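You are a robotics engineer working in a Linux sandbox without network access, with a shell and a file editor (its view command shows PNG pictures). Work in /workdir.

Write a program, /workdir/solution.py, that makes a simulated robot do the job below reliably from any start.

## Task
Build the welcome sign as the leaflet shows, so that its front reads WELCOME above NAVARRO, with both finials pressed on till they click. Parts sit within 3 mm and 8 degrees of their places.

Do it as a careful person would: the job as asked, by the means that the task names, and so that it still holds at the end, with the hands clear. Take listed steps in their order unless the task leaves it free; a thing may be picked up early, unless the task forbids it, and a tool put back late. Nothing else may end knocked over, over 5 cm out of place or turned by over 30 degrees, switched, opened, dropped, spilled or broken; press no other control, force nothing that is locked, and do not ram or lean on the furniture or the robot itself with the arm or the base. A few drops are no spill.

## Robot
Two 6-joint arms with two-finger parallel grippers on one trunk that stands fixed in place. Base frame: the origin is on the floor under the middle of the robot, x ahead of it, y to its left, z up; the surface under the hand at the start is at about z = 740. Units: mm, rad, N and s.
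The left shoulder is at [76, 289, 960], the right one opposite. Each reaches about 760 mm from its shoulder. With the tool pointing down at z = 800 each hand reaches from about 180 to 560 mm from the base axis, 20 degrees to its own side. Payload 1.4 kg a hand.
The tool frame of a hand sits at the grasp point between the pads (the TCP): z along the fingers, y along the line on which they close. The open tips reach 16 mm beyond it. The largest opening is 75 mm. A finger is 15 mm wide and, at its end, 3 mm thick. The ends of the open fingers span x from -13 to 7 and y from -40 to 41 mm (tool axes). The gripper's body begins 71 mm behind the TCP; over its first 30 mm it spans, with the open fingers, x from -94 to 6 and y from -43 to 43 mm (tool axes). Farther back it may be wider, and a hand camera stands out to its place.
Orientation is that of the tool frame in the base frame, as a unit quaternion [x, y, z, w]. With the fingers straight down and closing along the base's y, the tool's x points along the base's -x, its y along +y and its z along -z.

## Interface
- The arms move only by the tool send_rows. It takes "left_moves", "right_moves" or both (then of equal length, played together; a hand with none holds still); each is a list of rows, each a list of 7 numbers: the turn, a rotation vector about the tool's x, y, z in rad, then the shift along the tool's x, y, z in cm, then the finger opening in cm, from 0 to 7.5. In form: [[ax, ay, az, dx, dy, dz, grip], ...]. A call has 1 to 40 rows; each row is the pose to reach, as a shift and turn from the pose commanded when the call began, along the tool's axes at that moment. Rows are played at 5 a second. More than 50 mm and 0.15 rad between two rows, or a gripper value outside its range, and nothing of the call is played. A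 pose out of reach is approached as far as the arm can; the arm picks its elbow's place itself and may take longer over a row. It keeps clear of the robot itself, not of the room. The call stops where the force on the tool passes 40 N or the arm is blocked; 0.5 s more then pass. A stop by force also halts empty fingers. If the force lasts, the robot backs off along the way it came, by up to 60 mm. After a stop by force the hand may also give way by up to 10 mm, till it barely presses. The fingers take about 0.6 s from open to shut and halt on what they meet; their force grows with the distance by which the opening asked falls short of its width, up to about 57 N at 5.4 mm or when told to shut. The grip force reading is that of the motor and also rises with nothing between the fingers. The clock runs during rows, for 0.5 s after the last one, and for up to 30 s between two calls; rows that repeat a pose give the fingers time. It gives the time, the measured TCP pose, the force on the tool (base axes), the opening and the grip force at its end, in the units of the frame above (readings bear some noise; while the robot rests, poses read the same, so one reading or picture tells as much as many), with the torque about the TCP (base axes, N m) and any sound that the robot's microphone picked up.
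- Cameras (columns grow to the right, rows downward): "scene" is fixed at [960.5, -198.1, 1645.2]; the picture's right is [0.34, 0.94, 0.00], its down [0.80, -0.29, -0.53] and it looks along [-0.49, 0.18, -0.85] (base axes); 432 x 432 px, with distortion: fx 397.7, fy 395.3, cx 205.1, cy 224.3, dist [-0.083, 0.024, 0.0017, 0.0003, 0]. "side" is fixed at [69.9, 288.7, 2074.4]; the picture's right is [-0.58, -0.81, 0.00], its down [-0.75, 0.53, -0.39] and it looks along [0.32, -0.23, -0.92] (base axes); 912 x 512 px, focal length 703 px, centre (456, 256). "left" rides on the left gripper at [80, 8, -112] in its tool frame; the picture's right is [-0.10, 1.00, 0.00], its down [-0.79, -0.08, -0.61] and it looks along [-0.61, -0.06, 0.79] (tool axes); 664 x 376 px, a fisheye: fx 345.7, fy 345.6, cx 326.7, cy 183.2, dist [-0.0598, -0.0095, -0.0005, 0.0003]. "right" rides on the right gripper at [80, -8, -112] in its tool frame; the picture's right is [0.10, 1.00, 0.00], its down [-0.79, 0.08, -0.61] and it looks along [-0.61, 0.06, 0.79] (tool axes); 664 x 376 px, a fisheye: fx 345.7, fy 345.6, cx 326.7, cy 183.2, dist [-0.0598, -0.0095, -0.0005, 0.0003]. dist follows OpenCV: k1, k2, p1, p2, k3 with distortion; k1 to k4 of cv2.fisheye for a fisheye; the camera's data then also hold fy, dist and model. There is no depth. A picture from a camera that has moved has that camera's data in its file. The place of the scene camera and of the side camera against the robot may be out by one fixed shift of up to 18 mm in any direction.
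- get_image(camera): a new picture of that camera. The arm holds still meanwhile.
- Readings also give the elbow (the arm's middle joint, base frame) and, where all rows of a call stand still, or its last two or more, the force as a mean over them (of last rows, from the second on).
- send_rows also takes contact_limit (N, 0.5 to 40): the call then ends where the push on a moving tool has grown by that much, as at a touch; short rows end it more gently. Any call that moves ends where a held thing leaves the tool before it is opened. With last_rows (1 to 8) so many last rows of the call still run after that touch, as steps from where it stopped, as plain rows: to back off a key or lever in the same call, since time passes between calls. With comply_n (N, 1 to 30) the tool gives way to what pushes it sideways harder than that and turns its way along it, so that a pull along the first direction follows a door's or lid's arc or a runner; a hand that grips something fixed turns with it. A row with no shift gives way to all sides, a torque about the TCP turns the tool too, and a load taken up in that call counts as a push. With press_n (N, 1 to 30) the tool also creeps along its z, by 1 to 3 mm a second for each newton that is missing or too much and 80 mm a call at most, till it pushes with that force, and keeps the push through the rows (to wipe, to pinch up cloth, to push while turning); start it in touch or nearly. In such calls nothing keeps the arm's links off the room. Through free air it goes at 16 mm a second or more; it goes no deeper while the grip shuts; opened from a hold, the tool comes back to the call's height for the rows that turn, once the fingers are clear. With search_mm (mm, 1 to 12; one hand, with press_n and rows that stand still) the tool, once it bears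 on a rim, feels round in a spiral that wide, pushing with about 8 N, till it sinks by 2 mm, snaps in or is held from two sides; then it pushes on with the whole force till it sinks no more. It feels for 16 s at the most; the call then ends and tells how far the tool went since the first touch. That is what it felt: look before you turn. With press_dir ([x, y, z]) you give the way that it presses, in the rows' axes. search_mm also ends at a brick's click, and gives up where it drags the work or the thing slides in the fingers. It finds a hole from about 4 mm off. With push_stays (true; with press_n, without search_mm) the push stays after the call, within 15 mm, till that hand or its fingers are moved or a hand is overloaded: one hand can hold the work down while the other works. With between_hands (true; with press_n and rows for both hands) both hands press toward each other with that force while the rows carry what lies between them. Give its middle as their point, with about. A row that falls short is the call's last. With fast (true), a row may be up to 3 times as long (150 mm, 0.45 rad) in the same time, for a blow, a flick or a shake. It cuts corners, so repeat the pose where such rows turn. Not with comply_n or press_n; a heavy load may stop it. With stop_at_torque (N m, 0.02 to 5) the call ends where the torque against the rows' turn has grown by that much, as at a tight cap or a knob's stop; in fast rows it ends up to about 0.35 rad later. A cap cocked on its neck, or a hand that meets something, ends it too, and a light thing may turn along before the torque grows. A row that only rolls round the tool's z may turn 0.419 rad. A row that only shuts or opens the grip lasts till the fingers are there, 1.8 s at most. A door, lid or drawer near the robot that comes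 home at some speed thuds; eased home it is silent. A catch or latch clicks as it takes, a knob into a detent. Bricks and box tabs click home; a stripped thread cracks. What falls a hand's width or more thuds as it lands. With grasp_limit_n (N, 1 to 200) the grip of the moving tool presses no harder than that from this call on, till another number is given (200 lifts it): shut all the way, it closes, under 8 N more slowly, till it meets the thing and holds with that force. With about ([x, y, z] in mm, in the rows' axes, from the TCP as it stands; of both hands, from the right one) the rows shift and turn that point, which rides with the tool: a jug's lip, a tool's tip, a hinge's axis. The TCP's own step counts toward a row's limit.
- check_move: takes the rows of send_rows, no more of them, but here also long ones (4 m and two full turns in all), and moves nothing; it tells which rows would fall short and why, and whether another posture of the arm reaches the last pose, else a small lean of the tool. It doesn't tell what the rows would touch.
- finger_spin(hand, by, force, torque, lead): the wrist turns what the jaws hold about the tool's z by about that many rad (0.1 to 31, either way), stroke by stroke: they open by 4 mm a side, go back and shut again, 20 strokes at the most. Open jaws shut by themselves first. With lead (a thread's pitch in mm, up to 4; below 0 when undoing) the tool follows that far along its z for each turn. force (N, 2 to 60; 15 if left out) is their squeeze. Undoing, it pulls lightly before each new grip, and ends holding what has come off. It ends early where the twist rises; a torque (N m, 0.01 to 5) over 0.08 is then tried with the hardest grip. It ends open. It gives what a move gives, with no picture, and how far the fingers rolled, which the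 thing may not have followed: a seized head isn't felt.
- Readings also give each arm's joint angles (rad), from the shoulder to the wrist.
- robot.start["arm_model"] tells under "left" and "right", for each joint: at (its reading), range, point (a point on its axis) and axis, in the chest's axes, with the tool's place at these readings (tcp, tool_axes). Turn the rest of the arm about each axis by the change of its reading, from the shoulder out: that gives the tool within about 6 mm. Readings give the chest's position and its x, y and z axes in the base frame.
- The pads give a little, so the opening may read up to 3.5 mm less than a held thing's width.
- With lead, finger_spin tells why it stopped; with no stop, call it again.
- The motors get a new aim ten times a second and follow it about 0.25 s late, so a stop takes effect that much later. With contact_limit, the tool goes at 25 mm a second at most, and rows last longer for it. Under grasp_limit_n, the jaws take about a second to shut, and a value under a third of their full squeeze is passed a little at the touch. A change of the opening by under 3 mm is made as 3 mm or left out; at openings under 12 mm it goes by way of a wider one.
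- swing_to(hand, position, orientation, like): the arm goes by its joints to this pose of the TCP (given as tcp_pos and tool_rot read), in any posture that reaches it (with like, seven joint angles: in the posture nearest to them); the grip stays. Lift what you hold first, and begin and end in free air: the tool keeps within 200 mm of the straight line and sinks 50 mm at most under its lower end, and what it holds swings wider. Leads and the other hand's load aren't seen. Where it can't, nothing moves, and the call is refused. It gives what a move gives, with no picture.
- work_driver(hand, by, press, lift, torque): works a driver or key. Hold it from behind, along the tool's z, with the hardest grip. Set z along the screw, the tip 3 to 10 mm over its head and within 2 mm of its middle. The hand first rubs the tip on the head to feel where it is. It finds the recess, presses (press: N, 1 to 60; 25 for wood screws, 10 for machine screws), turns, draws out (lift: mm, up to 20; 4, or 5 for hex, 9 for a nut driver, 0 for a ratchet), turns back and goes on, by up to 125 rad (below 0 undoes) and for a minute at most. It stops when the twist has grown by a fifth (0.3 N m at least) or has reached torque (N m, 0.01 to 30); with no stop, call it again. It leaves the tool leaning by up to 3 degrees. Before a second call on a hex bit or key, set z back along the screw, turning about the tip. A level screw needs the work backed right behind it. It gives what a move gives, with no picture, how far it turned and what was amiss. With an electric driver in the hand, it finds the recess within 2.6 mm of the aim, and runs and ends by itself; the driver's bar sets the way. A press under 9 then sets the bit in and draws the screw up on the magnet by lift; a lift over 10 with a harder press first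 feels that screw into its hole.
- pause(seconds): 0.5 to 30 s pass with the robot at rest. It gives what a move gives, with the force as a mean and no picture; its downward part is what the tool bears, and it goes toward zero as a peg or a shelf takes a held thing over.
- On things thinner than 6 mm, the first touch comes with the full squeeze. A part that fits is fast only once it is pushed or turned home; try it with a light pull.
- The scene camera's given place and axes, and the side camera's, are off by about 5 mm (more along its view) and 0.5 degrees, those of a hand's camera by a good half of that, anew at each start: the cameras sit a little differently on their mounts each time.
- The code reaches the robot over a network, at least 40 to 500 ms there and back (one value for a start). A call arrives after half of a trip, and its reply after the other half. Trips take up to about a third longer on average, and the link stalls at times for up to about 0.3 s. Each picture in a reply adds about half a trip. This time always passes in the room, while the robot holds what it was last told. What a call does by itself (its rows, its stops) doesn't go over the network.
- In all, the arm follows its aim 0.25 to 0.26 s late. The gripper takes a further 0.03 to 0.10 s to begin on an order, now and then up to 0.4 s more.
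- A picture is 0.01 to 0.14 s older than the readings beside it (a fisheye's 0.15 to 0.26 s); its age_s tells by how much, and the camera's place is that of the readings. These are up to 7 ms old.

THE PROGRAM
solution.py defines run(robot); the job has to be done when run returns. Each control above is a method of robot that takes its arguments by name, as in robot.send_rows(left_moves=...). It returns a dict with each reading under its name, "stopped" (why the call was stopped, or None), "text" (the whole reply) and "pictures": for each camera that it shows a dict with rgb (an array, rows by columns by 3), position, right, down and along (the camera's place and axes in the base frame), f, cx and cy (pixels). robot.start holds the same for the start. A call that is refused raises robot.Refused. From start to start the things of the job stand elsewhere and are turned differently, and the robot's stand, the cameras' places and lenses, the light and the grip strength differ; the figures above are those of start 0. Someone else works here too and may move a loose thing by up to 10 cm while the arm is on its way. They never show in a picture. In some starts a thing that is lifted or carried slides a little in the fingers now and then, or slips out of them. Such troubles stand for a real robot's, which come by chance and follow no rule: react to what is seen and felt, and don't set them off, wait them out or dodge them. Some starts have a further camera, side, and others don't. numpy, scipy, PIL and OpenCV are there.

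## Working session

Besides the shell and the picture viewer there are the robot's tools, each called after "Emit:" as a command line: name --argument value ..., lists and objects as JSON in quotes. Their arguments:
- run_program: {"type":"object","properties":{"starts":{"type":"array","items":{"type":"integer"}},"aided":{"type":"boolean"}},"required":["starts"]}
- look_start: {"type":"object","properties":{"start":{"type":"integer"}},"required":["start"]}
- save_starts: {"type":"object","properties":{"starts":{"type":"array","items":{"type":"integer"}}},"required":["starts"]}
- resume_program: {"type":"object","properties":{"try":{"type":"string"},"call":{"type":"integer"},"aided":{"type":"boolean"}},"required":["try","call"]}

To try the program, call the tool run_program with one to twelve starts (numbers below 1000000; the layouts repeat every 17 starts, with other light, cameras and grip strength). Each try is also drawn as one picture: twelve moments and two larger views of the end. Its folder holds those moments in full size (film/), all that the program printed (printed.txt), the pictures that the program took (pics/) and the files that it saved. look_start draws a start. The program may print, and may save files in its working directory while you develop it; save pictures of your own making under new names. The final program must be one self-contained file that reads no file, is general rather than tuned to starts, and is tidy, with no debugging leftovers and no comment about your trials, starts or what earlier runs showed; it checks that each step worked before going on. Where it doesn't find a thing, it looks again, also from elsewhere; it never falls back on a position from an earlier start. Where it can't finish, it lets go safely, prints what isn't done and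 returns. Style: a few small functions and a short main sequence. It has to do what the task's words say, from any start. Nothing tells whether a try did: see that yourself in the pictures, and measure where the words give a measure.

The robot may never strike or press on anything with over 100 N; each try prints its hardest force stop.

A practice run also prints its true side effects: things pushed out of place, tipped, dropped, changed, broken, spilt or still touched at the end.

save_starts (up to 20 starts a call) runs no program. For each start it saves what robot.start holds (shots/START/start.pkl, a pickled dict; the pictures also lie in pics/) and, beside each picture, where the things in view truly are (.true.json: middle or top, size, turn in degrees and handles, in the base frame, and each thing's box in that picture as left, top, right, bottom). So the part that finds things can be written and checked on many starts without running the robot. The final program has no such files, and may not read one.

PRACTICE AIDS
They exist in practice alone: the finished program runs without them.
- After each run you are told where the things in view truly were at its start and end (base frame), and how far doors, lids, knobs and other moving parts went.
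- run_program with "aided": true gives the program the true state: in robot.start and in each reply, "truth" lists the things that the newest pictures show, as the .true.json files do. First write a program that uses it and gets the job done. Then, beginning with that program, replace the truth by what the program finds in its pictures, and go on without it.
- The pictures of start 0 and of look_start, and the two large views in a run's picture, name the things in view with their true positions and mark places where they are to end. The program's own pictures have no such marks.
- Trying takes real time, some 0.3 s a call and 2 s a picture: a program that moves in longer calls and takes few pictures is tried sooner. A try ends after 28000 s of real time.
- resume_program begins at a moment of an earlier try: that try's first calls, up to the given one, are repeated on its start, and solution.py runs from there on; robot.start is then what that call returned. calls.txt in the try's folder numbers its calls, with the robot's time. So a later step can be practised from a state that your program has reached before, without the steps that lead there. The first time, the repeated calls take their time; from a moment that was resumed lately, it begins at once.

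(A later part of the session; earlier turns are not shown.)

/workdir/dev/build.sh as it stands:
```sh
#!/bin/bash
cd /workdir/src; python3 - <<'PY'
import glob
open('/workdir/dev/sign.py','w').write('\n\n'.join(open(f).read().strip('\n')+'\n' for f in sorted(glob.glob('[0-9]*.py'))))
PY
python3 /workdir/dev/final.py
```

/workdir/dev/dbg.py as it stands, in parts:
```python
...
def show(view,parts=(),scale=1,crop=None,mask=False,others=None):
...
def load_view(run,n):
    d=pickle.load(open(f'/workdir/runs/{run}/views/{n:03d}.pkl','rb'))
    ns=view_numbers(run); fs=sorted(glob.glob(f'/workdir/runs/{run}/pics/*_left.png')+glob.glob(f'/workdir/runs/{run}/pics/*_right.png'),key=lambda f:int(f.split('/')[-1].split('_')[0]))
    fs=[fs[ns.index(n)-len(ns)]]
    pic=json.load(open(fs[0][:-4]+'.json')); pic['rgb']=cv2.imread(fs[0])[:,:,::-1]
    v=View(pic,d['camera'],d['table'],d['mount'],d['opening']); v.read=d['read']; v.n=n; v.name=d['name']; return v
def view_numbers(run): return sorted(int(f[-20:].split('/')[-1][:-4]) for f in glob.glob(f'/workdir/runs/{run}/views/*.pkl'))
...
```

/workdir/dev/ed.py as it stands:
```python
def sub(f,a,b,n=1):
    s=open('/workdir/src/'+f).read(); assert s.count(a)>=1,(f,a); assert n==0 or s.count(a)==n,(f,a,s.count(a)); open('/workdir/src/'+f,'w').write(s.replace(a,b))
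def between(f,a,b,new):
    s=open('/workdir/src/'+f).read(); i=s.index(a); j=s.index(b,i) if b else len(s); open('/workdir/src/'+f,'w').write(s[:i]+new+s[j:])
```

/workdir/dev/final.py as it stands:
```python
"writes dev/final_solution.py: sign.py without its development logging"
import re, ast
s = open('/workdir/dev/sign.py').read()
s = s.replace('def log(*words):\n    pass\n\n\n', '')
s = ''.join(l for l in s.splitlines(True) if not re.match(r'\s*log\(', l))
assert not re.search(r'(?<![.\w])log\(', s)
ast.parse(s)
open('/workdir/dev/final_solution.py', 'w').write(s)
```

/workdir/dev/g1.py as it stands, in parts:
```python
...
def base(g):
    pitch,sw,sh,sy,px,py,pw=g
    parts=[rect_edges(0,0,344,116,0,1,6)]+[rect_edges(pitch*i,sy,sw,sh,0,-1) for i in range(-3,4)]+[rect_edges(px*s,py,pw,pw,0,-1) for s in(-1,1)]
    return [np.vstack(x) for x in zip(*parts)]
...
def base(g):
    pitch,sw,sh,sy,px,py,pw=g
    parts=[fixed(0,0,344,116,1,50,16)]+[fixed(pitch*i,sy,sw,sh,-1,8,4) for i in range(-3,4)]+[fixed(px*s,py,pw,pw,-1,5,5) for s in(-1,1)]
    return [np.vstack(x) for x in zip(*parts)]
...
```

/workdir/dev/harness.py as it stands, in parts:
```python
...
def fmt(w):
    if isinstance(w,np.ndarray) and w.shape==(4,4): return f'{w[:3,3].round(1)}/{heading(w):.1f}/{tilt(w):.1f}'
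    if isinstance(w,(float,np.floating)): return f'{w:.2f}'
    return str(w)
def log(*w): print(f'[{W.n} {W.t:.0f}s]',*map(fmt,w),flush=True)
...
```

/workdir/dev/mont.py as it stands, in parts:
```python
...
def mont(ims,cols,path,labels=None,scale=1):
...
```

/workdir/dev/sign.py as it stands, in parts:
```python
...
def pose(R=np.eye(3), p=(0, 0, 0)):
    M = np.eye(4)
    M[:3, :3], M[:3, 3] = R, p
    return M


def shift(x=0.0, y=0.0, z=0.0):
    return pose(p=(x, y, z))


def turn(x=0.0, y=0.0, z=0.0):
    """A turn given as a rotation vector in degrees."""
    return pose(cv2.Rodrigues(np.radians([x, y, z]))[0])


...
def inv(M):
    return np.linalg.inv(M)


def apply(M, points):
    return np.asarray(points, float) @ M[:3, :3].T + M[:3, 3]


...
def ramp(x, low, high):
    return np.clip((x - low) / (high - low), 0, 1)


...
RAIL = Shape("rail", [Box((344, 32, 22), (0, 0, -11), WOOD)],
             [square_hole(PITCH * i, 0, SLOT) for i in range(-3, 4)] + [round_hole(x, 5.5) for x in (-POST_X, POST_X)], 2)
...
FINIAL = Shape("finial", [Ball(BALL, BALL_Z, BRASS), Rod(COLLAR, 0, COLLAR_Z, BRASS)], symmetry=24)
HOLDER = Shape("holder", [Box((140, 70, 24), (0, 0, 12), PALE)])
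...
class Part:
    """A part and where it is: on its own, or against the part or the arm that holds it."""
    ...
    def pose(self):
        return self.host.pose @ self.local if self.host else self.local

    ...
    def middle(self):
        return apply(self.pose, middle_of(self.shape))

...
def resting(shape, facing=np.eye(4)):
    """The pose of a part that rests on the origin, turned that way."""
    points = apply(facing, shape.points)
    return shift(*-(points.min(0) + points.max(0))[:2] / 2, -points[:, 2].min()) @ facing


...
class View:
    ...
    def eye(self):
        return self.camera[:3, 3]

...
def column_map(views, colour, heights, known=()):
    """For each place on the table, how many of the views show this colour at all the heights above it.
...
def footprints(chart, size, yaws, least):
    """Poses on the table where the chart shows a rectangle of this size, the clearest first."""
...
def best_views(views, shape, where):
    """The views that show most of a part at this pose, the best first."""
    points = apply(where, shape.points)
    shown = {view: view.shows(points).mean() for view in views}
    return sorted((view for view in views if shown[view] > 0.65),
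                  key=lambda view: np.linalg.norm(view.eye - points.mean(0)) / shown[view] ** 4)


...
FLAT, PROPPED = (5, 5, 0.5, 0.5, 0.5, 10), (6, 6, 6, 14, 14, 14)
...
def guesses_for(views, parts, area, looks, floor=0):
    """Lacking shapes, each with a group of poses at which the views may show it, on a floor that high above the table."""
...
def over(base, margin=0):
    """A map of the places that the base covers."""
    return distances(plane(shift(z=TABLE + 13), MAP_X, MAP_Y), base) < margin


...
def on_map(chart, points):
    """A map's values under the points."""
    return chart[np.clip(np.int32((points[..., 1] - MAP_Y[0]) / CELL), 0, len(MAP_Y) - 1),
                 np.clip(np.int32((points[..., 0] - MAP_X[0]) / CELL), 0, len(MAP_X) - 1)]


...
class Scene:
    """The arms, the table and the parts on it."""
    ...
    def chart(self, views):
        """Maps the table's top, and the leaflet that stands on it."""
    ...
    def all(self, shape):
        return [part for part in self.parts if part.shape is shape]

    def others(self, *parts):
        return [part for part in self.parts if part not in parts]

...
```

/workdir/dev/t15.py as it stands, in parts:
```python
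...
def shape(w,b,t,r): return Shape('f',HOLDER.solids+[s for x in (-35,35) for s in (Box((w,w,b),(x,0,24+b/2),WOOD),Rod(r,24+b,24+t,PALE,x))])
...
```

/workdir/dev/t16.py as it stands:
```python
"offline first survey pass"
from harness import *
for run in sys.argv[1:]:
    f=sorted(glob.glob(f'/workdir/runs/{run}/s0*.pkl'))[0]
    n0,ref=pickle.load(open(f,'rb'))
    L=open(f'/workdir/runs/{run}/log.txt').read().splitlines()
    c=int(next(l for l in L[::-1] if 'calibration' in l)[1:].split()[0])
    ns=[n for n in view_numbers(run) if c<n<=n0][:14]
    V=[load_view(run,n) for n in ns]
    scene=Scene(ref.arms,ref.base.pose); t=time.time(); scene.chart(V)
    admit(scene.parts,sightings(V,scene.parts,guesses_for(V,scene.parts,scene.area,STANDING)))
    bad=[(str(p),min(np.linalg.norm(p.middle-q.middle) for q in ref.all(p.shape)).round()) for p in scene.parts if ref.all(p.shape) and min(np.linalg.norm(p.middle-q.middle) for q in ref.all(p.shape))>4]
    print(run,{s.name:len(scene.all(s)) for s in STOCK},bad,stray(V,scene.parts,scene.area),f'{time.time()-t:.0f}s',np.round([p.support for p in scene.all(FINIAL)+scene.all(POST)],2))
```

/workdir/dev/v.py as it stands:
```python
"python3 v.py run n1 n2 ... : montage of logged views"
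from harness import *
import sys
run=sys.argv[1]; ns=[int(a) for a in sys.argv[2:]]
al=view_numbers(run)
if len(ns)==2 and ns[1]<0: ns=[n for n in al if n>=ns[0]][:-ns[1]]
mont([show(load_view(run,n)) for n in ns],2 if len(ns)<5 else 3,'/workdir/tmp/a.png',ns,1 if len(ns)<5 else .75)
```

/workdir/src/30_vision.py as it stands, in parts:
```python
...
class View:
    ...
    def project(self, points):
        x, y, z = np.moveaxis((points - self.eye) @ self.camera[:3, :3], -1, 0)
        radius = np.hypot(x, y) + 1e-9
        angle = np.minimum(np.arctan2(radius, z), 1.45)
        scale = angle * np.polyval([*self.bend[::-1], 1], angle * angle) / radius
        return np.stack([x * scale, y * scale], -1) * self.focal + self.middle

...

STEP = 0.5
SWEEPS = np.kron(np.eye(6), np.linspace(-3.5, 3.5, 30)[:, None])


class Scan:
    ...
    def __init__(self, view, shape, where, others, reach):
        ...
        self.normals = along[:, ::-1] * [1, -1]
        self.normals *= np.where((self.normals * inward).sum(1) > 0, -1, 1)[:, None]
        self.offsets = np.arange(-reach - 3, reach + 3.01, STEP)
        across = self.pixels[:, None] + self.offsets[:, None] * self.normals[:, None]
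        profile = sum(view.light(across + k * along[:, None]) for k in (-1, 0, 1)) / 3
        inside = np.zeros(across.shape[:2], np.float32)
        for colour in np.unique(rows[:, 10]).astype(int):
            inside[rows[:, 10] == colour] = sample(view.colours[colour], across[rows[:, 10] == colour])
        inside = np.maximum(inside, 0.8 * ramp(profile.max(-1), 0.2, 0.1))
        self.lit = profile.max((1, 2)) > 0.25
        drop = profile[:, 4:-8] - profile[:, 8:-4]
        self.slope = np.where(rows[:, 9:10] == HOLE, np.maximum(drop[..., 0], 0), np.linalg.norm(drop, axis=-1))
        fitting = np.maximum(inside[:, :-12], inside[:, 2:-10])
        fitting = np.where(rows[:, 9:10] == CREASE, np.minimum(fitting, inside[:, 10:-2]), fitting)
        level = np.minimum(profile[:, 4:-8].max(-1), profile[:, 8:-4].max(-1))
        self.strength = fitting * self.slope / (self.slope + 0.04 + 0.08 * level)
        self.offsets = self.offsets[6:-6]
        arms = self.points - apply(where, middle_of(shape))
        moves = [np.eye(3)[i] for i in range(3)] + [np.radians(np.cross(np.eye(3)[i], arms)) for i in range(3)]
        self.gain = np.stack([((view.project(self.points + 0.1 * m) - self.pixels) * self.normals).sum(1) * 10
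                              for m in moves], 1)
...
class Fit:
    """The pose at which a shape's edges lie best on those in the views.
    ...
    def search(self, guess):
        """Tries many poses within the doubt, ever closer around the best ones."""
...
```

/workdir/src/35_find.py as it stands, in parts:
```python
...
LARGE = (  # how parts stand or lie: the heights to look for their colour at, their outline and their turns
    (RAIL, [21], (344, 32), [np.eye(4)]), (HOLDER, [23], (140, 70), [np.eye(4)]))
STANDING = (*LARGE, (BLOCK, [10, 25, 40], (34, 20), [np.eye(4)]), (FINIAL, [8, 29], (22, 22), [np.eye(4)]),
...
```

```bash
cd /workdir/dev; cat > t40.py <<'E'
from harness import *
run='029_start22'
f=sorted(glob.glob(f'/workdir/runs/{run}/s0*.pkl'))[0]
n0,ref=pickle.load(open(f,'rb'))
L=open(f'/workdir/runs/{run}/log.txt').read().splitlines()
c=int(next(l for l in L[::-1] if 'calibration' in l)[1:].split()[0])
V=[load_view(run,n) for n in view_numbers(run) if c<n<=n0][:14]
scene=Scene(ref.arms,ref.base.pose); scene.chart(V)
H=shift(781,376.6,740)@turn(z=-61.4)
for s,g in guesses_for(V,scene.parts,scene.area,LARGE[1:]): print(fmt(g[0]))
print(on_map(scene.area,apply(H,HOLDER.points)).mean())
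bv=best_views(V,HOLDER,H)[:3]; ims=[]
for v in bv:
    f=Fit([v],HOLDER,H,np.multiply(FLAT,[1,1,1,.3,.3,.3]),[]); print(v.n,f.share,f.count,fmt(f.pose)); ims.append(show(v,[Part(HOLDER,f.pose)],2,(H[:3,3],400,400)))
ch=column_map(V,PALE,[23],scene.parts)*scene.area
ims.append(cv2.resize(np.dstack([np.uint8(255*ch.T[::-1,::-1])]*3)[:400,:400].copy(),(400,400)))
mont(ims,4,'/workdir/tmp/a.png')
E
python3 t40.py
```

```text
[752. 356. 740.]/-60.0/0.0
[746. 368. 740.]/-60.0/0.0
1.0
65 0.8757062146892656 177 [782.8 373.3 740.1]/-61.5/0.1
57 0.7922705314009661 207 [782. 374. 740.]/-61.5/0.1
74 0.7455357142857143 224 [778.6 372.6 739.9]/-60.7/0.0
```

View /workdir/tmp/a.png

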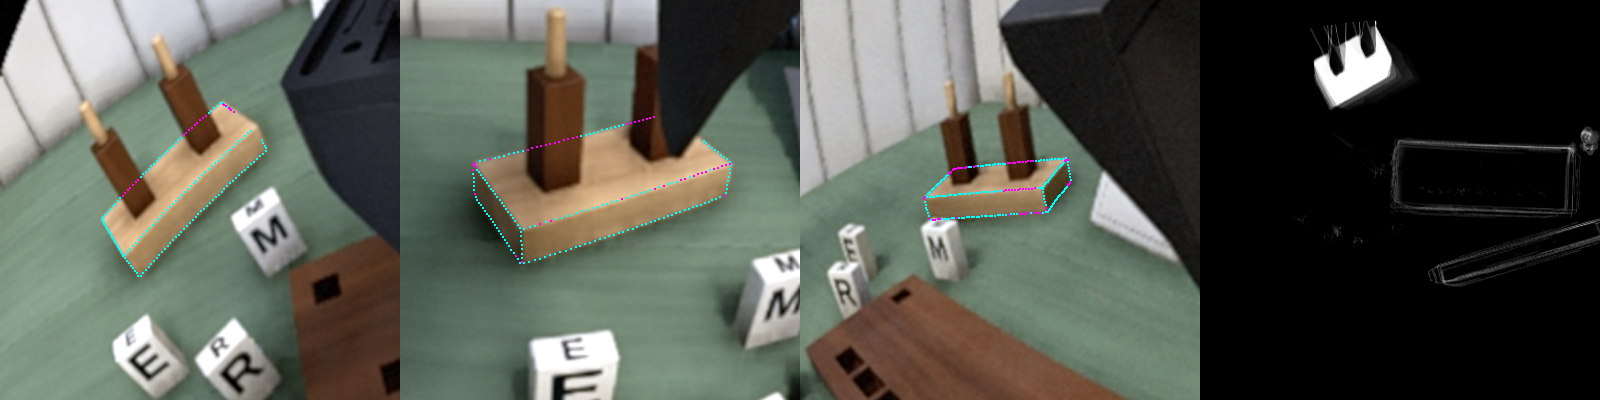

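```bash
cd /workdir/dev; cat > t40.py <<'E'
from harness import *
for run in sys.argv[1:]:
    f=sorted(glob.glob(f'/workdir/runs/{run}/s0*.pkl'))[0]
    n0,ref=pickle.load(open(f,'rb'))
    L=open(f'/workdir/runs/{run}/log.txt').read().splitlines()
    c=int(next(l for l in L[::-1] if 'calibration' in l)[1:].split()[0])
    V=[load_view(run,n) for n in view_numbers(run) if c<n<=n0][:14]
    scene=Scene(ref.arms,ref.base.pose); scene.chart(V)
    H={'029_start22':shift(781,376.6,740)@turn(z=-61.4),'029_start19':shift(692.5,258.6,740)@turn(z=-66)}.get(run); H=ref.all(HOLDER)[0].pose if H is None else H
    out=[]
    for both in (0,1):
        if both:
            for v in V: v.colours[PALE]=np.maximum(v.colours[PALE],v.colours[WOOD])
        for hs in ([23],[3,22]):
            ch=column_map(V,PALE,hs,scene.parts)*scene.area
            G=footprints(ch,(140,70),np.arange(-180,0,10),.25)[:4]
            e=[np.linalg.norm((g-H)[:2,3]) for g in G]; out.append((round(min(e)),int(np.argmin(e))) if e else None)
    print(run,out)
E
python3 t40.py 028_start{7,8,13,14,15,16} 029_start{17,18,19,20,21,22}
```

```text
028_start7 [(22, 0), (3, 0), (17, 2), (1, 0)]
028_start8 [(20, 0), (2, 0), (2, 3), (2, 0)]Traceback (most recent call last):
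  File "/workdir/dev/t40.py", line 9, in <module>
    H={'029_start22':shift(781,376.6,740)@turn(z=-61.4),'029_start19':shift(692.5,258.6,740)@turn(z=-66)}.get(run); H=ref.all(HOLDER)[0].pose if H is None else H
                                                                                                                      ~~~~~~~~~~~~~~~^^^
IndexError: list index out of range
```

```bash
cd /workdir/dev; sed -i 's/; H=ref.all(HOLDER)\[0\].pose if H is None else H/\n    if H is None:\n        H=ref.all(HOLDER)[0].pose if ref.all(HOLDER) else shift(*np.mean([p.middle for p in ref.all(POST)],0))/' t40.py; python3 t40.py 028_start{13,14,15,16} 029_start{17,18,19,20,21,22}
```

```text
028_start13 [(23, 0), (11, 0), (243, 2), (8, 1)]
028_start14 [(21, 0), (1, 0), (1, 3), (1, 0)]
028_start15 [(23, 0), (3, 0), (22, 3), (3, 0)]
028_start16 [(20, 0), (4, 0), (20, 2), (2, 0)]
029_start17 [(20, 3), (2, 0), (16, 3), (2, 0)]
029_start18 [(17, 1), (1, 0), (21, 2), (1, 0)]
029_start19 [(29, 0), (5, 0), (202, 3), (4, 0)]
029_start20 [(8, 2), (9, 0), (15, 0), (4, 0)]
029_start21 [(26, 0), (4, 0), (22, 1), (4, 0)]
029_start22 [(36, 0), (7, 0), (44, 3), (5, 0)]
```

```bash
cd /workdir/dev; python3 - <<'E'
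from ed import *
sub('35_find.py','(RAIL, [21], (344, 32), [np.eye(4)]), (HOLDER, [23], (140, 70), [np.eye(4)]))','(RAIL, [4, 21], (344, 32), [np.eye(4)]), (HOLDER, [3, 22], (140, 70), [np.eye(4)]))')
E
./build.sh;  python3 t16.py 028_start{7,8,13,14,15,16} 029_start{17,18,19,20,21,22} | sed 's/np.float64//g' | cut -c1-200; cd ../runs; grep -c "rail is not where" 029*/log.txt; awk '/^\[527 /{p=1} p' 029_start22/log.txt | grep -v settled | cut -c1-150 | head -90
```

```text
028_start7 {'rail': 1, 'holder': 1, 'letter': 14, 'post': 2, 'finial': 2} [('finial', (4.0))] None 4s [2.72 2.58 2.57 1.51]
028_start8 {'rail': 1, 'holder': 1, 'letter': 14, 'post': 2, 'finial': 2} [] None 4s [2.55 2.74 2.72 2.35]
028_start13 {'rail': 1, 'holder': 1, 'letter': 13, 'post': 2, 'finial': 2} [('rail', (5.0)), ('letter', (7.0)), ('finial', (6.0)), ('post', (9.0)), ('post', (14.0))] [492. 454. 750.] 5s [2.55 2.77 1.7
028_start14 {'rail': 1, 'holder': 1, 'letter': 14, 'post': 2, 'finial': 2} [('rail', (4.0)), ('letter', (7.0)), ('finial', (6.0))] None 4s [2.64 2.72 2.77 2.71]
028_start15 {'rail': 1, 'holder': 1, 'letter': 14, 'post': 2, 'finial': 2} [('letter', (9.0)), ('letter', (10.0)), ('letter', (10.0))] None 4s [2.63 2.75 1.62 2.67]
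028_start16 {'rail': 1, 'holder': 1, 'letter': 14, 'post': 2, 'finial': 2} [('finial', (5.0))] None 4s [2.35 2.3  2.55 2.32]
029_start17 {'rail': 1, 'holder': 1, 'letter': 13, 'post': 2, 'finial': 2} [('letter', (4.0))] [494. 286. 750.] 4s [2.51 2.58 1.82 2.53]
029_start18 {'rail': 1, 'holder': 1, 'letter': 14, 'post': 2, 'finial': 2} [('post', (4.0)), ('post', (7.0))] None 4s [2.5  2.66 2.47 2.45]
029_start19 {'rail': 1, 'holder': 1, 'letter': 14, 'post': 2, 'finial': 2} [('post', (16.0)), ('post', (15.0))] None 4s [2.45 2.68 1.66 1.66]
029_start20 {'rail': 1, 'holder': 1, 'letter': 13, 'post': 2, 'finial': 2} [('letter', (4.0))] [ 524. -310.  750.] 4s [2.23 2.67 2.38 2.5 ]
029_start21 {'rail': 1, 'holder': 1, 'letter': 14, 'post': 2, 'finial': 2} [] None 4s [2.36 2.79 2.43 1.72]
029_start22 {'rail': 1, 'holder': 1, 'letter': 14, 'post': 2, 'finial': 2} [('letter', (4.0)), ('post', (14.0)), ('post', (16.0))] None 4s [2.58 2.72 2.53 2.31]
029_start17/log.txt:0
029_start18/log.txt:1
029_start19/log.txt:0
029_start20/log.txt:0
029_start21/log.txt:0
029_start22/log.txt:1
[527 1151s]    seen finial [599.1  97.8 752.2]/-170.8/90.0 2.52
[527 1151s] found finial [599.1  97.8 752.2]/-170.8/90.0 2.52
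[527 1151s] == advance 9
[527 1151s] take finial right [ 654.2 -243.4  740. ]/-45.1/0.1 lean 45.03 final False
[533 1172s]    sight finial [-1.54  1.23  0.68  0.04  0.   -0.33] 0.78 50
[534 1175s]    at grip [ 3.42 -2.02  1.06  0.01  0.17 -0.24]
[535 1177s]    gripped 22.90 [ 3.55 -2.3   1.18  0.18  0.28 -0.23]
[537 1178s]    sight finial [ 3.96 -1.36  0.36 -1.03 -2.64 -0.02] 0.66 38
[537 1178s]    to [402.6 260.1 740. ]/56.5/0.0
[540 1191s]    sight finial [ 0.05 -0.24 -0.03 -0.18 -0.15 -0.  ] 0.81 43
[544 1204s]    sunk -4.55
[547 1210s] == advance 9
[547 1210s] take finial left [404.6 258.1 740. ]/176.5/0.0 lean 20.00 final True
[554 1234s]    sight finial [ 3.9   6.86  0.13  0.06  0.02 -0.25] 0.94 47
[555 1238s]    at grip [ 0.4   0.89  0.31  0.    0.1  -0.12]
[556 1240s]    gripped 22.90 [ 0.47  0.38  0.6   0.    0.1  -0.12]
[558 1241s]    sight finial [ 0.3  -0.8  -0.59  0.27 -0.02 -0.01] 0.92 37
[560 1249s]    sight finial [-0.06 -0.08  0.06  0.27  0.03 -0.  ] 0.94 36
[560 1249s]    sight rail [-3.25  1.38 -0.95 -0.17  0.27  0.18] 0.88 405
[560 1249s]    miss [ 3.87 -1.26 11.71  0.49 -0.27 -0.39]
[562 1252s]    sight finial [-0.07 -0.61  0.54  1.07  0.03 -0.  ] 0.77 35
[562 1252s]    sight rail [-0.27  0.61 -0.8  -0.13  0.16 -0.01] 0.95 372
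[562 1252s]    miss [ 1.62 -1.99 -1.17  0.88  0.2   0.08]
[564 1256s]    sight finial [-0.07 -0.33  0.44 -0.38  0.02 -0.  ] 0.74 35
[564 1256s]    sight rail [ 0.49  0.   -0.7  -0.22  0.17 -0.03] 0.88 369
[564 1256s]    miss [-0.19 -0.39  0.67 -0.44  0.18 -0.02]
[565 1261s]    peck [0. 0. 0. 0.] [4.16 4.16]
[566 1263s]    seated? [-0.33  1.51  2.57 -0.02 -0.21  0.09]
[569 1269s] == advance 8
[569 1269s] take finial left [499.3 188.4 853.7]/-104.3/0.0 lean 8.00 final False
[572 1274s]    sight rail [-0.44  0.71 -1.04 -0.01  0.01 -0.05] 0.95 375
[572 1274s]    sight finial [-0.45  0.28  1.21  0.23  1.08 -0.03] 0.66 53
[572 1274s]    sits finial [-0.45  0.28  1.21  0.23  1.08 -0.03]
[573 1278s]    at grip [ 1.05 -0.91  1.76 -0.12 -0.08 -0.03]
[574 1279s]    gripped 22.90 [ 0.26  0.37 -0.07 -0.13 -0.2  -0.03]
[575 1282s]    pressed 12 [-0.2  -0.19 -1.62] [-3.4, 0.4, 9.9] 
[576 1284s]    pressed 20 [ 0.3  -0.7  -2.44] [-0.5, 1.6, 18.8] 
[577] send_rows stopped=None {'heard': 'snap'}
[577 1286s]    pressed 26 [ 0.09 -0.6  -4.18] [-0.9, -0.1, 24.0] snap
[580 1293s] == advance 8
[580 1293s] take finial left [599.1  97.8 752.2]/102.6/90.0 lean 45.00 final False
[583 1305s]    sight finial [-0.7  -0.49 -0.61  1.93 -0.03 -0.  ] 0.75 59
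[584 1308s]    at grip [ 1.27  0.79 -0.9  -0.22 -0.17  0.16]
[585 1310s]    gripped 23.30 [ 0.78 -0.06  0.33 -0.01 -0.16  0.24]
[587 1312s]    sight finial [ 0.63 -1.01  0.31  0.43 15.94 -0.07] 0.76 46
[587 1312s] TROUBLE the finial has slid in the fingers
[590 1317s]    sight finial [ 0.39 -0.2  -0.97 -0.04 -0.92  0.01] 0.78 46
[590 1317s] TROUBLE the finial cannot be set down there as it is held
[593 1321s]    sight finial [ 0.3   0.12 -0.61  0.16 -0.7   0.01] 0.87 45
[593 1321s] TROUBLE the finial cannot be set down there as it is held
[596 1325s]    sight finial [-0.89 -0.11 -1.73  0.32  2.25 -0.03] 0.89 47
[596 1325s] TROUBLE the finial cannot be set down there as it is held
[599 1330s]    sight finial [ 3.31  0.24  0.48  0.46 -7.74 -0.41] 0.87 47
[601 1336s]    sunk 2.64
[602 1339s]    sunk 0.28
[607 1350s] == advance 8
[607 1350s] take finial left [604.7 -23.1 752.2]/-109.2/90.0 lean 52.50 final False
[610 1360s]    sight finial [-1.64  0.57  3.42  0.35 -0.98 -0.01] 0.65 57
[611 1363s]    at grip [-0.16  0.21 -0.51  0.04  0.1  -0.03]
[612 1365s]    gripped 23.30 [-0.14 -0.24 -0.2   0.04  0.1  -0.03]
[614 1366s]    sight finial [ 0.98 -0.14 -0.21  0.   -0.22 -0.  ] 0.46 39
[614 1366s] TROUBLE the finial has slid in the fingers
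[617 1374s]    sight finial [ 0.72 -0.62 -7.31  0.55  5.25 -0.01] 0.78 41
[617 1374s] TROUBLE the finial cannot be set down there as it is held
[620 1383s]    sight finial [ 0.65 -0.12  0.42  0.02 -1.11  0.08] 0.79 42
[620 1383s] TROUBLE the finial cannot be set down there as it is held
[623 1388s]    sight finial [ 0.  0.  0. -0. -0. -0.] 0.00 0
[623 1388s] TROUBLE the finial cannot be set down there as it is held
[626 1392s]    sight finial [-1.3   0.06 -0.78  0.12  2.77 -0.03] 0.63 43
[626 1392s] TROUBLE the finial cannot be set down there as it is held
[629 1402s]    sight finial [-0.47 -0.08  0.59 -0.01  0.99 -0.01] 0.71 42
[629 1402s] TROUBLE the finial cannot be set down there as it is held
[632 1411s]    sight finial [-0.1   0.03 -0.48 -0.01  0.51 -0.  ] 0.74 38
[632 1411s] TROUBLE the finial cannot be set down there as it is held
[635 1415s]    sight finial [-0.2   0.04  0.66  0.08  0.3  -0.  ] 0.66 41
[635 1415s] TROUBLE the finial cannot be set down there as it is held
[638 1422s]    sight finial [ 0.77  0.07 -0.04  0.06 -1.68  0.02] 0.80 41
[638 1422s] TROUBLE the finial cannot be set down there as it is held
[641 1429s]    sight finial [ 0.55 -0.16  0.45 -0.15 -1.28  0.01] 0.73 44
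[641 1429s] TROUBLE the finial cannot be set down there as it is held
[644 1434s]    sight finial [ 2.57  0.9  -0.08  1.88 -5.81  0.29] 0.76 41
[644 1434s] TROUBLE the finial cannot be set down there as it is held
The sign is not done: the finial cannot be set down there as it is held. Still to be put in: finial, letter W, letter E, letter L, letter C, letter O,
[647 1441s]    sight finial [-0.34  0.16 -0.74  0.45  1.03 -0.46] 0.74 43
[649 1448s]    sunk 2.66
[650 1451s]    sunk -0.28
```

```bash
cd /workdir/dev; python3 v.py 029_start22 583 587 590 599 614 623
```

```text
(no output)
```

View /workdir/tmp/a.png

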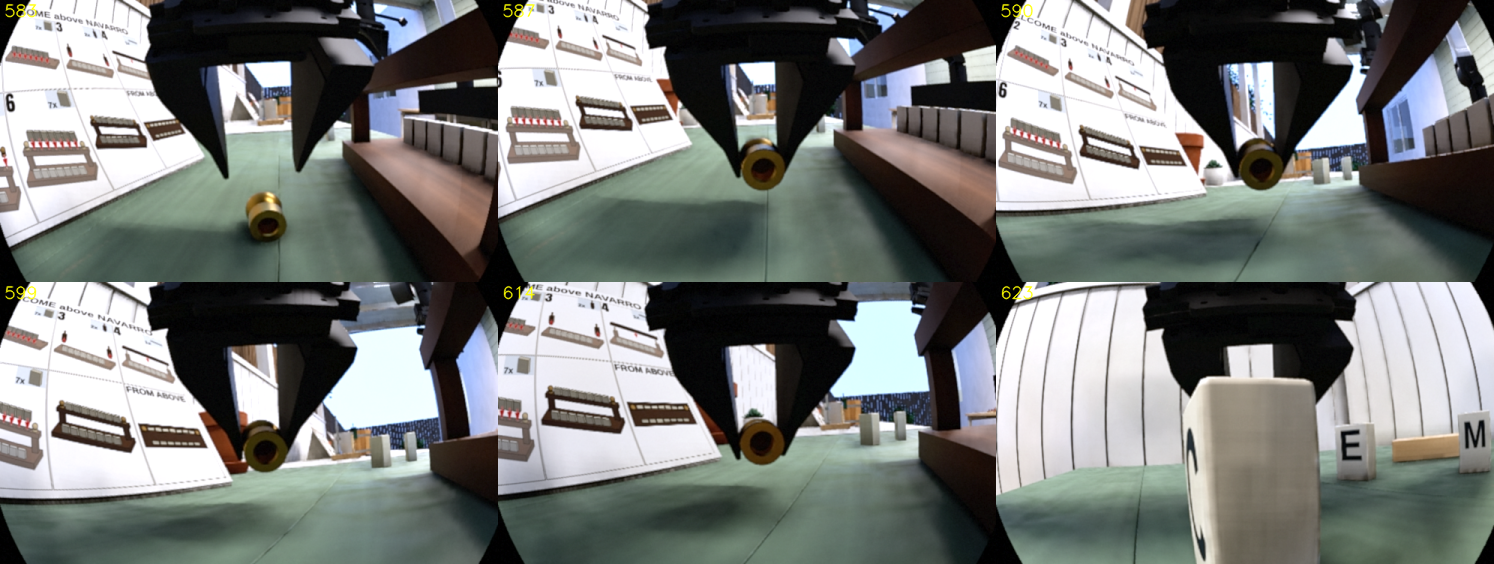

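```bash
cd /workdir/dev; awk '/^\[369 /{p=1} p' ../runs/029_start21/log.txt | grep -v settled | cut -c1-120 | head -24; python3 v.py 029_start21 380 -6
```

```text
[369 831s] DEV DROP finial [452.7 103.9 894.1]/-105.3/2.0
[370 833s] TROUBLE dev drop
[370 833s] lost finial [452.7 104.6 893.7]/-105.2/1.9
[384 858s] stray [432. 102. 750.]
[390 866s]    seen finial [428.2 108.  765.9]/-109.7/0.0 0.50
[390 866s] found finial [428.2 108.  765.9]/-109.7/0.0 0.50
[390 866s] == advance 9
[390 866s] take finial left [428.2 108.  765.9]/-94.7/0.0 lean 24.98 final True
[393 874s]    sight finial [  3.2  -11.17  -3.74  -0.     0.01  -0.2 ] 0.48 31
[393 874s] lost finial [428.2 108.  765.9]/-94.7/0.0
[393 874s] TROUBLE the finial is not where it was
[405 897s] stray [432. 104. 750.]
[411 907s] stray [608. 276. 750.]
[417 918s] stray [554. 358. 750.]
[423 926s] stray [428.2  107.97 790.87]
[429 939s]    seen finial [434.4  98.7 766. ]/-120.2/0.0 0.51
[429 939s] found finial [434.4  98.7 766. ]/-120.2/0.0 0.51
[429 939s] == advance 9
[429 939s] take finial left [434.4  98.7 766. ]/-90.2/0.0 lean 30.02 final True
[432 948s]    sight finial [  8.63 -12.05  -5.28  -0.01  -0.    -0.39] 0.57 28
[432 948s] lost finial [422.3  90.1 760.7]/-90.6/0.0
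[432 948s] TROUBLE the finial is not where it was
[444 971s] stray [434. 102. 750.]
[450 980s]    seen finial [420.3 103.2 765.9]/-109.8/0.0 0.53
```

View /workdir/tmp/a.png

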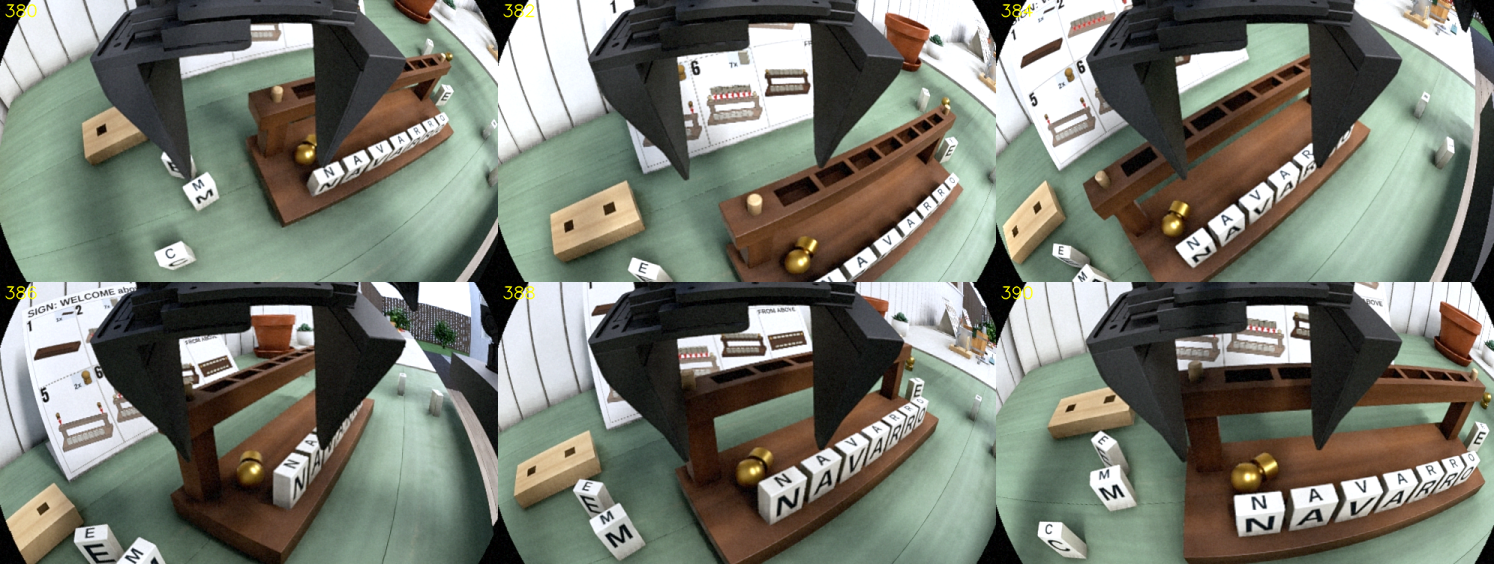

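```bash
cd /workdir/dev; ls ../runs/029_start21/s03*.pkl | tail -4; cat > t41.py <<'E'
from harness import *
run,ck,n=sys.argv[1],int(sys.argv[2]),int(sys.argv[3])
n0,scene=pickle.load(open(f'/workdir/runs/{run}/s{ck:04d}.pkl','rb'))
V=[load_view(run,m) for m in view_numbers(run) if m>=n][:3]
spot=np.array(sys.argv[4:7],float)
p=min(scene.others(scene.base),key=lambda p:np.linalg.norm(p.middle-spot)); print('without',p,fmt(p.pose)); scene.parts.remove(p)
ims=[]
for hs in ([8,16],[12],[8,29]):
    ch=column_map(V,p.shape.solids[0].colour,np.add(hs,26),scene.parts)
    r,c=int((spot[1]-MAP_Y[0])/CELL),int((spot[0]-MAP_X[0])/CELL)
    ims.append(cv2.resize(np.dstack([np.uint8(255*ch[r-40:r+40,c-40:c+40].T[::-1,::-1])]*3),(320,320),interpolation=cv2.INTER_NEAREST))
for s,g in guesses_for(V,scene.parts,scene.area*over(scene.base,12),STANDING+FALLEN,26):
    for G in g: print(fmt(G),[(round(f.share,2),f.count) for f in (Fit([v],s,G,FLAT,scene.parts) for v in V)])
mont(ims,3,'/workdir/tmp/a.png')
E
python3 t41.py 029_start21 390 386 432 102 780
```

```text
../runs/029_start21/s0321.pkl
../runs/029_start21/s0343.pkl
../runs/029_start21/s0359.pkl
../runs/029_start21/s0390.pkl
without finial [428.2 108.  765.9]/-109.7/0.0
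[432. 100. 766.]/-120.0/0.0 [(np.float64(0.38), np.int64(37)), (np.float64(0.3), np.int64(53)), (np.float64(0.55), np.int64(33))]
[447.3  77.9 778.2]/-150.0/90.0 [(np.float64(0.38), np.int64(53)), (np.float64(0.47), np.int64(45)), (np.float64(0.6), np.int64(43))]
[428.7 110.1 778.2]/-150.0/90.0 [(np.float64(0.51), np.int64(55)), (np.float64(0.48), np.int64(50)), (np.float64(0.45), np.int64(51))]
```

View /workdir/tmp/a.png

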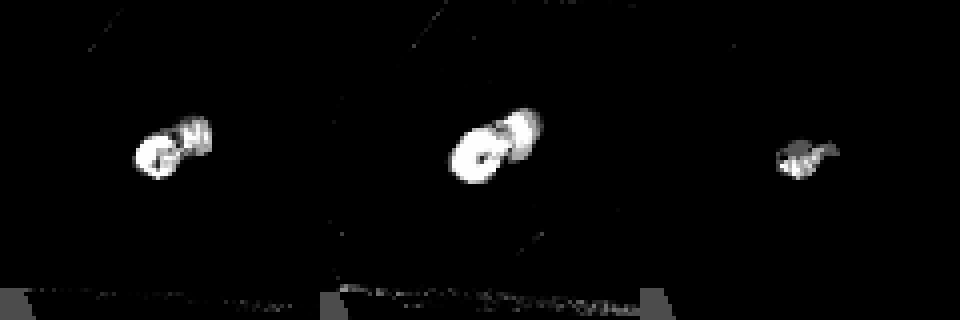

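```bash
cd /workdir/dev; cat >> t41.py <<'E'
G=[g for s,g in guesses_for(V,scene.parts,scene.area*over(scene.base,12),FALLEN,26)][0][0]
ims=[]
for v in V:
    f=Fit([v],FINIAL,G,FLAT,scene.parts); q=Part(FINIAL,f.pose); print(fmt(f.pose))
    ims.append(show(v,[q],4,(q.middle,400,400),others=scene.parts))
for v in V:
    u,w=np.int32(v.project(q.middle)); m=cv2.resize(v.colours[BRASS][w-50:w+50,u-50:u+50],(400,400))[::-1,::-1]; ims.append(np.dstack([m]*3))
mont(ims,3,'/workdir/tmp/a.png')
E
python3 t41.py 029_start21 390 386 432 102 780 | tail -3
```

```text
[446.2  79.8 778.2]/-150.6/90.0
[450.5  81.4 778.2]/-135.5/90.0
[441.9  80.4 778.1]/-153.3/90.0
```

View /workdir/tmp/a.png

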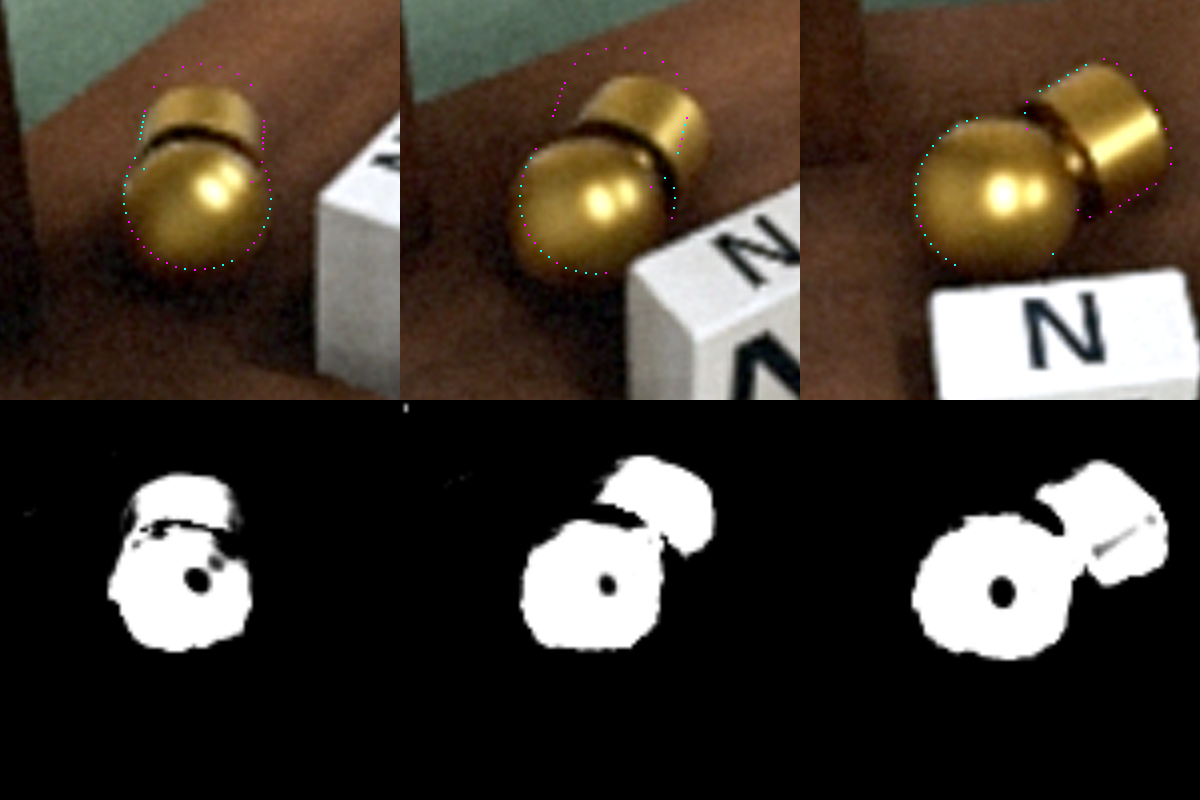

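```bash
cd /workdir/dev; cat >> t41.py <<'E'
for d in (PROPPED,(5,5,1.5,4,4,10)):
  for v in V:
    f=Fit([v],FINIAL,G,d,scene.parts); print(fmt(f.pose),apply(f.pose,[0,0,25]),f.share,f.count)
  f=Fit(V,FINIAL,G,d,scene.parts); print('all',fmt(f.pose),apply(f.pose,[0,0,25]),f.share,f.count)
E
python3 t41.py 029_start21 390 386 432 102 780 | tail -8; grep -h "found finial" ../runs/028_start7/log.txt ../runs/029_start{19,22,21,18}/log.txt | grep -E "/(8|9)[0-9]\.[0-9] " | head
```

```text
[447.4  79.9 772.9]/-148.7/84.1 [434.45 101.13 775.5 ] 0.5686274509803921 51
[445.5  80.2 774.3]/-149.8/86.4 [432.97 101.79 775.88] 0.6888888888888889 45
[445.   81.2 773.7]/-149.7/85.3 [432.42 102.69 775.75] 0.7857142857142857 42
all [447.1  79.  772.7]/-150.7/86.5 [434.87 100.71 774.21] 0.553030303030303 132
[446.8  80.4 775.1]/-149.3/84.6 [434.09 101.76 777.43] 0.40350877192982454 57
[446.5  78.  775.7]/-147.8/86.0 [433.19  99.14 777.44] 0.4888888888888889 45
[443.7  81.3 775.3]/-150.2/86.2 [431.28 102.91 777.  ] 0.8048780487804879 41
all [446.6  79.5 772.9]/-149.3/82.6 [434.   100.83 776.11] 0.49324324324324326 148
[430 1007s] found finial [ 635.  -300.6  749. ]/-19.6/90.0 [0.91 0.99 1.  ]
[705 1588s] found finial [ 634.7 -300.4  749. ]/-19.5/90.0 [0.94 1.   1.  ]
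[527 1123s] found finial [ 592.1 -249.7  747.7]/-95.5/84.5 2.61
[527 1151s] found finial [599.1  97.8 752.2]/-170.8/90.0 2.52
[1056 2164s] found finial [576.6  33.5 752.2]/-18.3/90.0 1.99
[1011 2088s] found finial [276.5 125.8 778.2]/-99.9/90.0 1.41
[1095 2282s] found finial [277.  125.3 778.2]/-98.9/90.0 1.40
[1180 2451s] found finial [276.9 125.7 778.2]/-100.4/90.0 1.44
```

```bash
cd /workdir/dev; cp sign.py /workdir/tmp/sign_old.py; python3 - <<'E'
from ed import *
sub('30_vision.py','''        inside = np.maximum(inside, 0.8 * ramp(profile.max(-1), 0.2, 0.1))
''','''        rim = np.maximum(inside[:, 4:-8] - inside[:, 8:-4], 0) * (rows[:, 10:] == BRASS)  # brass mirrors what lies around it
        inside = np.maximum(inside, 0.8 * ramp(profile.max(-1), 0.2, 0.1))
''')
sub('30_vision.py','np.linalg.norm(drop, axis=-1))\n','np.linalg.norm(drop, axis=-1) + RIM * rim)\n')
sub('30_vision.py','STEP = 0.5\n','STEP = 0.5\nRIM = 0.2\n')
E
./build.sh; cat > t42.py <<'E'
"finial fits with several RIM"
from harness import *
import re
cases=[]
for run in '028_start13 028_start14 028_start15 028_start16 028_start8 029_start19 029_start22'.split():
    L=open(f'/workdir/runs/{run}/log.txt').read().splitlines(); ck=None; k=0
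    for l in L:
        if '== advance' in l: ck=int(l[1:].split()[0]); k=0; take=None
        if ' take finial' in l: take=l
        if 'sight finial' in l and take:
            k+=1
            if k==1: cases.append((run,ck,int(l[1:].split()[0]),np.array(re.search(r'\[([^\]]*)\]/',take).group(1).split(),float)))
R=[]
for run,ck,n,at in cases:
    n0,scene=pickle.load(open(f'/workdir/runs/{run}/s{ck:04d}.pkl','rb')); v=load_view(run,n)
    p=min(scene.all(FINIAL),key=lambda p:np.linalg.norm(p.pose[:3,3]-at)); row=[]
    for rim in (0,.1,.2,.4):
        sign.RIM=rim; f=Fit([v],FINIAL,p.pose,(4,4,2,1,1,7),scene.others(p)); row.append([f.share,*(inv(v.camera)@f.pose@[0,0,25,1])[:3]])
    row=np.array(row); row[:,1:]-=row[0,1:]; R.append(row)
R=np.array(R); print(len(R),'share',R[:,:,0].mean(0),R[:,:,0].min(0),'\nshift',R[:,:,1:].mean(0),R[:,:,1:].std(0))
n0,scene=pickle.load(open('/workdir/runs/029_start21/s0390.pkl','rb')); scene.parts.remove(min(scene.all(FINIAL),key=lambda p:abs(p.middle[1]-100)))
V=[load_view('029_start21',n) for n in (386,388,390,393,425,427,429)]
G=shift(438,94,766)@turn(z=-150)@resting(FINIAL,turn(x=85))
for rim in (0,.1,.2,.4):
    sign.RIM=rim
    for g,d in ((G,(5,5,1.5,3,3,10)),(shift(432,100,766),FLAT)): print(rim,np.array([Fit([v],FINIAL,g,d,scene.parts).share for v in V]))
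E
python3 t42.py
```

```text
30 share [0.81 0.81 0.79 0.79] [0.58 0.5  0.52 0.54] 
shift [[ 0.    0.    0.  ]
 [ 0.01 -0.33  0.91]
 [ 0.   -0.51  1.46]
 [ 0.01 -0.66  2.04]] [[0.   0.   0.  ]
 [0.06 0.25 0.63]
 [0.07 0.33 0.79]
 [0.09 0.37 1.08]]
0 [0.46 0.54 0.79 0.85 0.49 0.63 0.55]
0 [0.41 0.26 0.42 0.54 0.4  0.5  0.57]
0.1 [0.39 0.43 0.77 0.76 0.47 0.66 0.55]
0.1 [0.39 0.3  0.44 0.54 0.42 0.35 0.57]
0.2 [0.46 0.65 0.75 0.76 0.45 0.6  0.63]
0.2 [0.37 0.28 0.39 0.46 0.43 0.33 0.42]
0.4 [0.44 0.64 0.7  0.73 0.47 0.62 0.65]
0.4 [0.37 0.24 0.42 0.43 0.38 0.35 0.42]
```

```bash
cd /workdir/dev; python3 - <<'E'
from ed import *
sub('30_vision.py','''        rim = np.maximum(inside[:, 4:-8] - inside[:, 8:-4], 0) * (rows[:, 10:] == BRASS)  # brass mirrors what lies around it
''','')
sub('30_vision.py',' + RIM * rim)\n',')\n')
sub('30_vision.py','RIM = 0.2\n','')
E
./build.sh; cat > t43.py <<'E'
"in-hand slides seen in logs: every sight of the held part after the first"
import sys,re,glob,numpy as np
for f in sorted(sum((glob.glob(f'/workdir/runs/{r}_start*/log.txt') for r in sys.argv[1:]),[])):
    held=None; out=[]; n=0
    for l in open(f):
        if ' take ' in l: name=re.search(r'take (\w+( [A-Z] )?)',l).group(1).strip(); held=None
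        if 'gripped' in l: held=name; k=0; n+=1; t0=int(l.split()[1][:-2])
        if 'seated?' in l or 'sunk' in l or '== adv' in l or 'DEV DROP' in l: held=None
        if held and f'sight {held} [' in l:
            v=np.array(re.search(r'sight .*?\[([^\]]*)\]',l).group(1).split(),float); k+=1
            if np.linalg.norm(v[:3])>4.5 or np.linalg.norm(v[3:])>5.5 or float(l.split()[-2])<.5: out.append(f'{l.split()[0][1:]}:{held}#{k}+{int(l.split()[1][:-2])-t0}s {v.round().astype(int)} {l.split()[-2]}')
        if held and ('slipped' in l or 'left the' in l or 'stopped=' in l and 'None' not in l): out.append(l[:90].strip())
    print(f.split('/')[-2],n,out)
E
python3 t43.py 024 025 026 027 028 029 | cut -c1-600
```

```text
024_start0 25 ['601:letter E#2+7s [  1 -10   4  -3   0   0] 0.85', '603:letter E#3+10s [-1 10 -2  4  0  0] 0.83']
024_start1 30 ['543:letter E#2+10s [ 1  4 -4 -3  0  0] 0.86']
024_start2 27 []
024_start3 0 []
024_start5 31 ['610:letter E#2+6s [ 0  3 -3 -2  0  0] 0.84']
024_start6 5 []
025_start10 29 ['241:letter O#2+8s [ 0 -1  0 -8  0  0] 0.86']
025_start12 27 []
025_start3 28 ['357:finial#1+2s [-1  4 -3  1  1  0] 0.82', '363:finial#4+15s [ 0  4  0 20  0  0] 0.78', '365:finial#5+19s [  1   6 -10   7  -1   0] 0.73', '[383] send_rows stopped=stopped in row 7 (right hand): the arm was blocked; the commanded']
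025_start6 28 []
025_start7 17 ['102:rail#4+15s [  0   4 -10 -38   0   0] 0.58', '123:rail#1+2s [  0   6 -11 -36   0   0] 0.67', '356:rail#1+2s [  0   5  -6 -26   0   0] 0.65', '358:rail#2+8s [  0   4  -4 -12   0   0] 0.69', '395:finial#1+2s [ 0 10  3 28  0  0] 0.79']
025_start9 25 []
026_start7 1 []
027_start7 0 []
028_start13 27 []
028_start14 28 ['269:post#1+2s [  0  -3 -15  -2   0   0] 0.80', '271:post#2+9s [ 0  3 -7  3  0  0] 0.85']
028_start15 27 ['380:letter W#1+1s [  0  -1   0 -11   0   0] 0.73']
028_start16 30 ['537:letter O#2+10s [ 0 -5  5  4  0  0] 0.74', '539:letter O#3+14s [ 0  5 -6 -5  0  0] 0.69']
028_start7 19 ['[336] send_rows stopped=stopped in row 5 (right hand): the held thing left the tool; the c', '[336 785s] TROUBLE stopped in row 5 (right hand): the held thing left the tool; the comman', '[409] send_rows stopped=stopped in row 8 (right hand): the held thing left the tool; the c', '[409 968s] TROUBLE stopped in row 8 (right hand): the held thing left the tool; the comman']
028_start8 26 ['447:letter L#1+2s [-1  4 -1  0  0  0] 0.85']
029_start17 13 []
029_start18 25 ['302:letter R#1+2s [-1 -1 -1  0 -5  1] 0.92']
029_start19 36 ['295:post#2+13s [-1  0  0  0  0  0] 0.46', '453:post#2+16s [ 16   0   3   0 -11   0] 0.92', '742:letter M#2+11s [ 0 -1  0 -8  0  0] 0.70', '787:letter E#1+1s [ 0 -1 -5 -1  0  0] 0.91']
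029_start20 5 []
029_start21 31 ['1063:finial#1+2s [-2 -2 -4  0  6 -2] 0.60']
029_start22 26 ['587:finial#1+2s [ 1 -1  0  0 16  0] 0.76', '599:finial#5+20s [ 3  0  0  0 -8  0] 0.87', '614:finial#1+1s [1 0 0 0 0 0] 0.46', '617:finial#2+9s [ 1 -1 -7  1  5  0] 0.78', '623:finial#4+23s [0 0 0 0 0 0] 0.00', '644:finial#11+69s [ 3  1  0  2 -6  0] 0.76']
```

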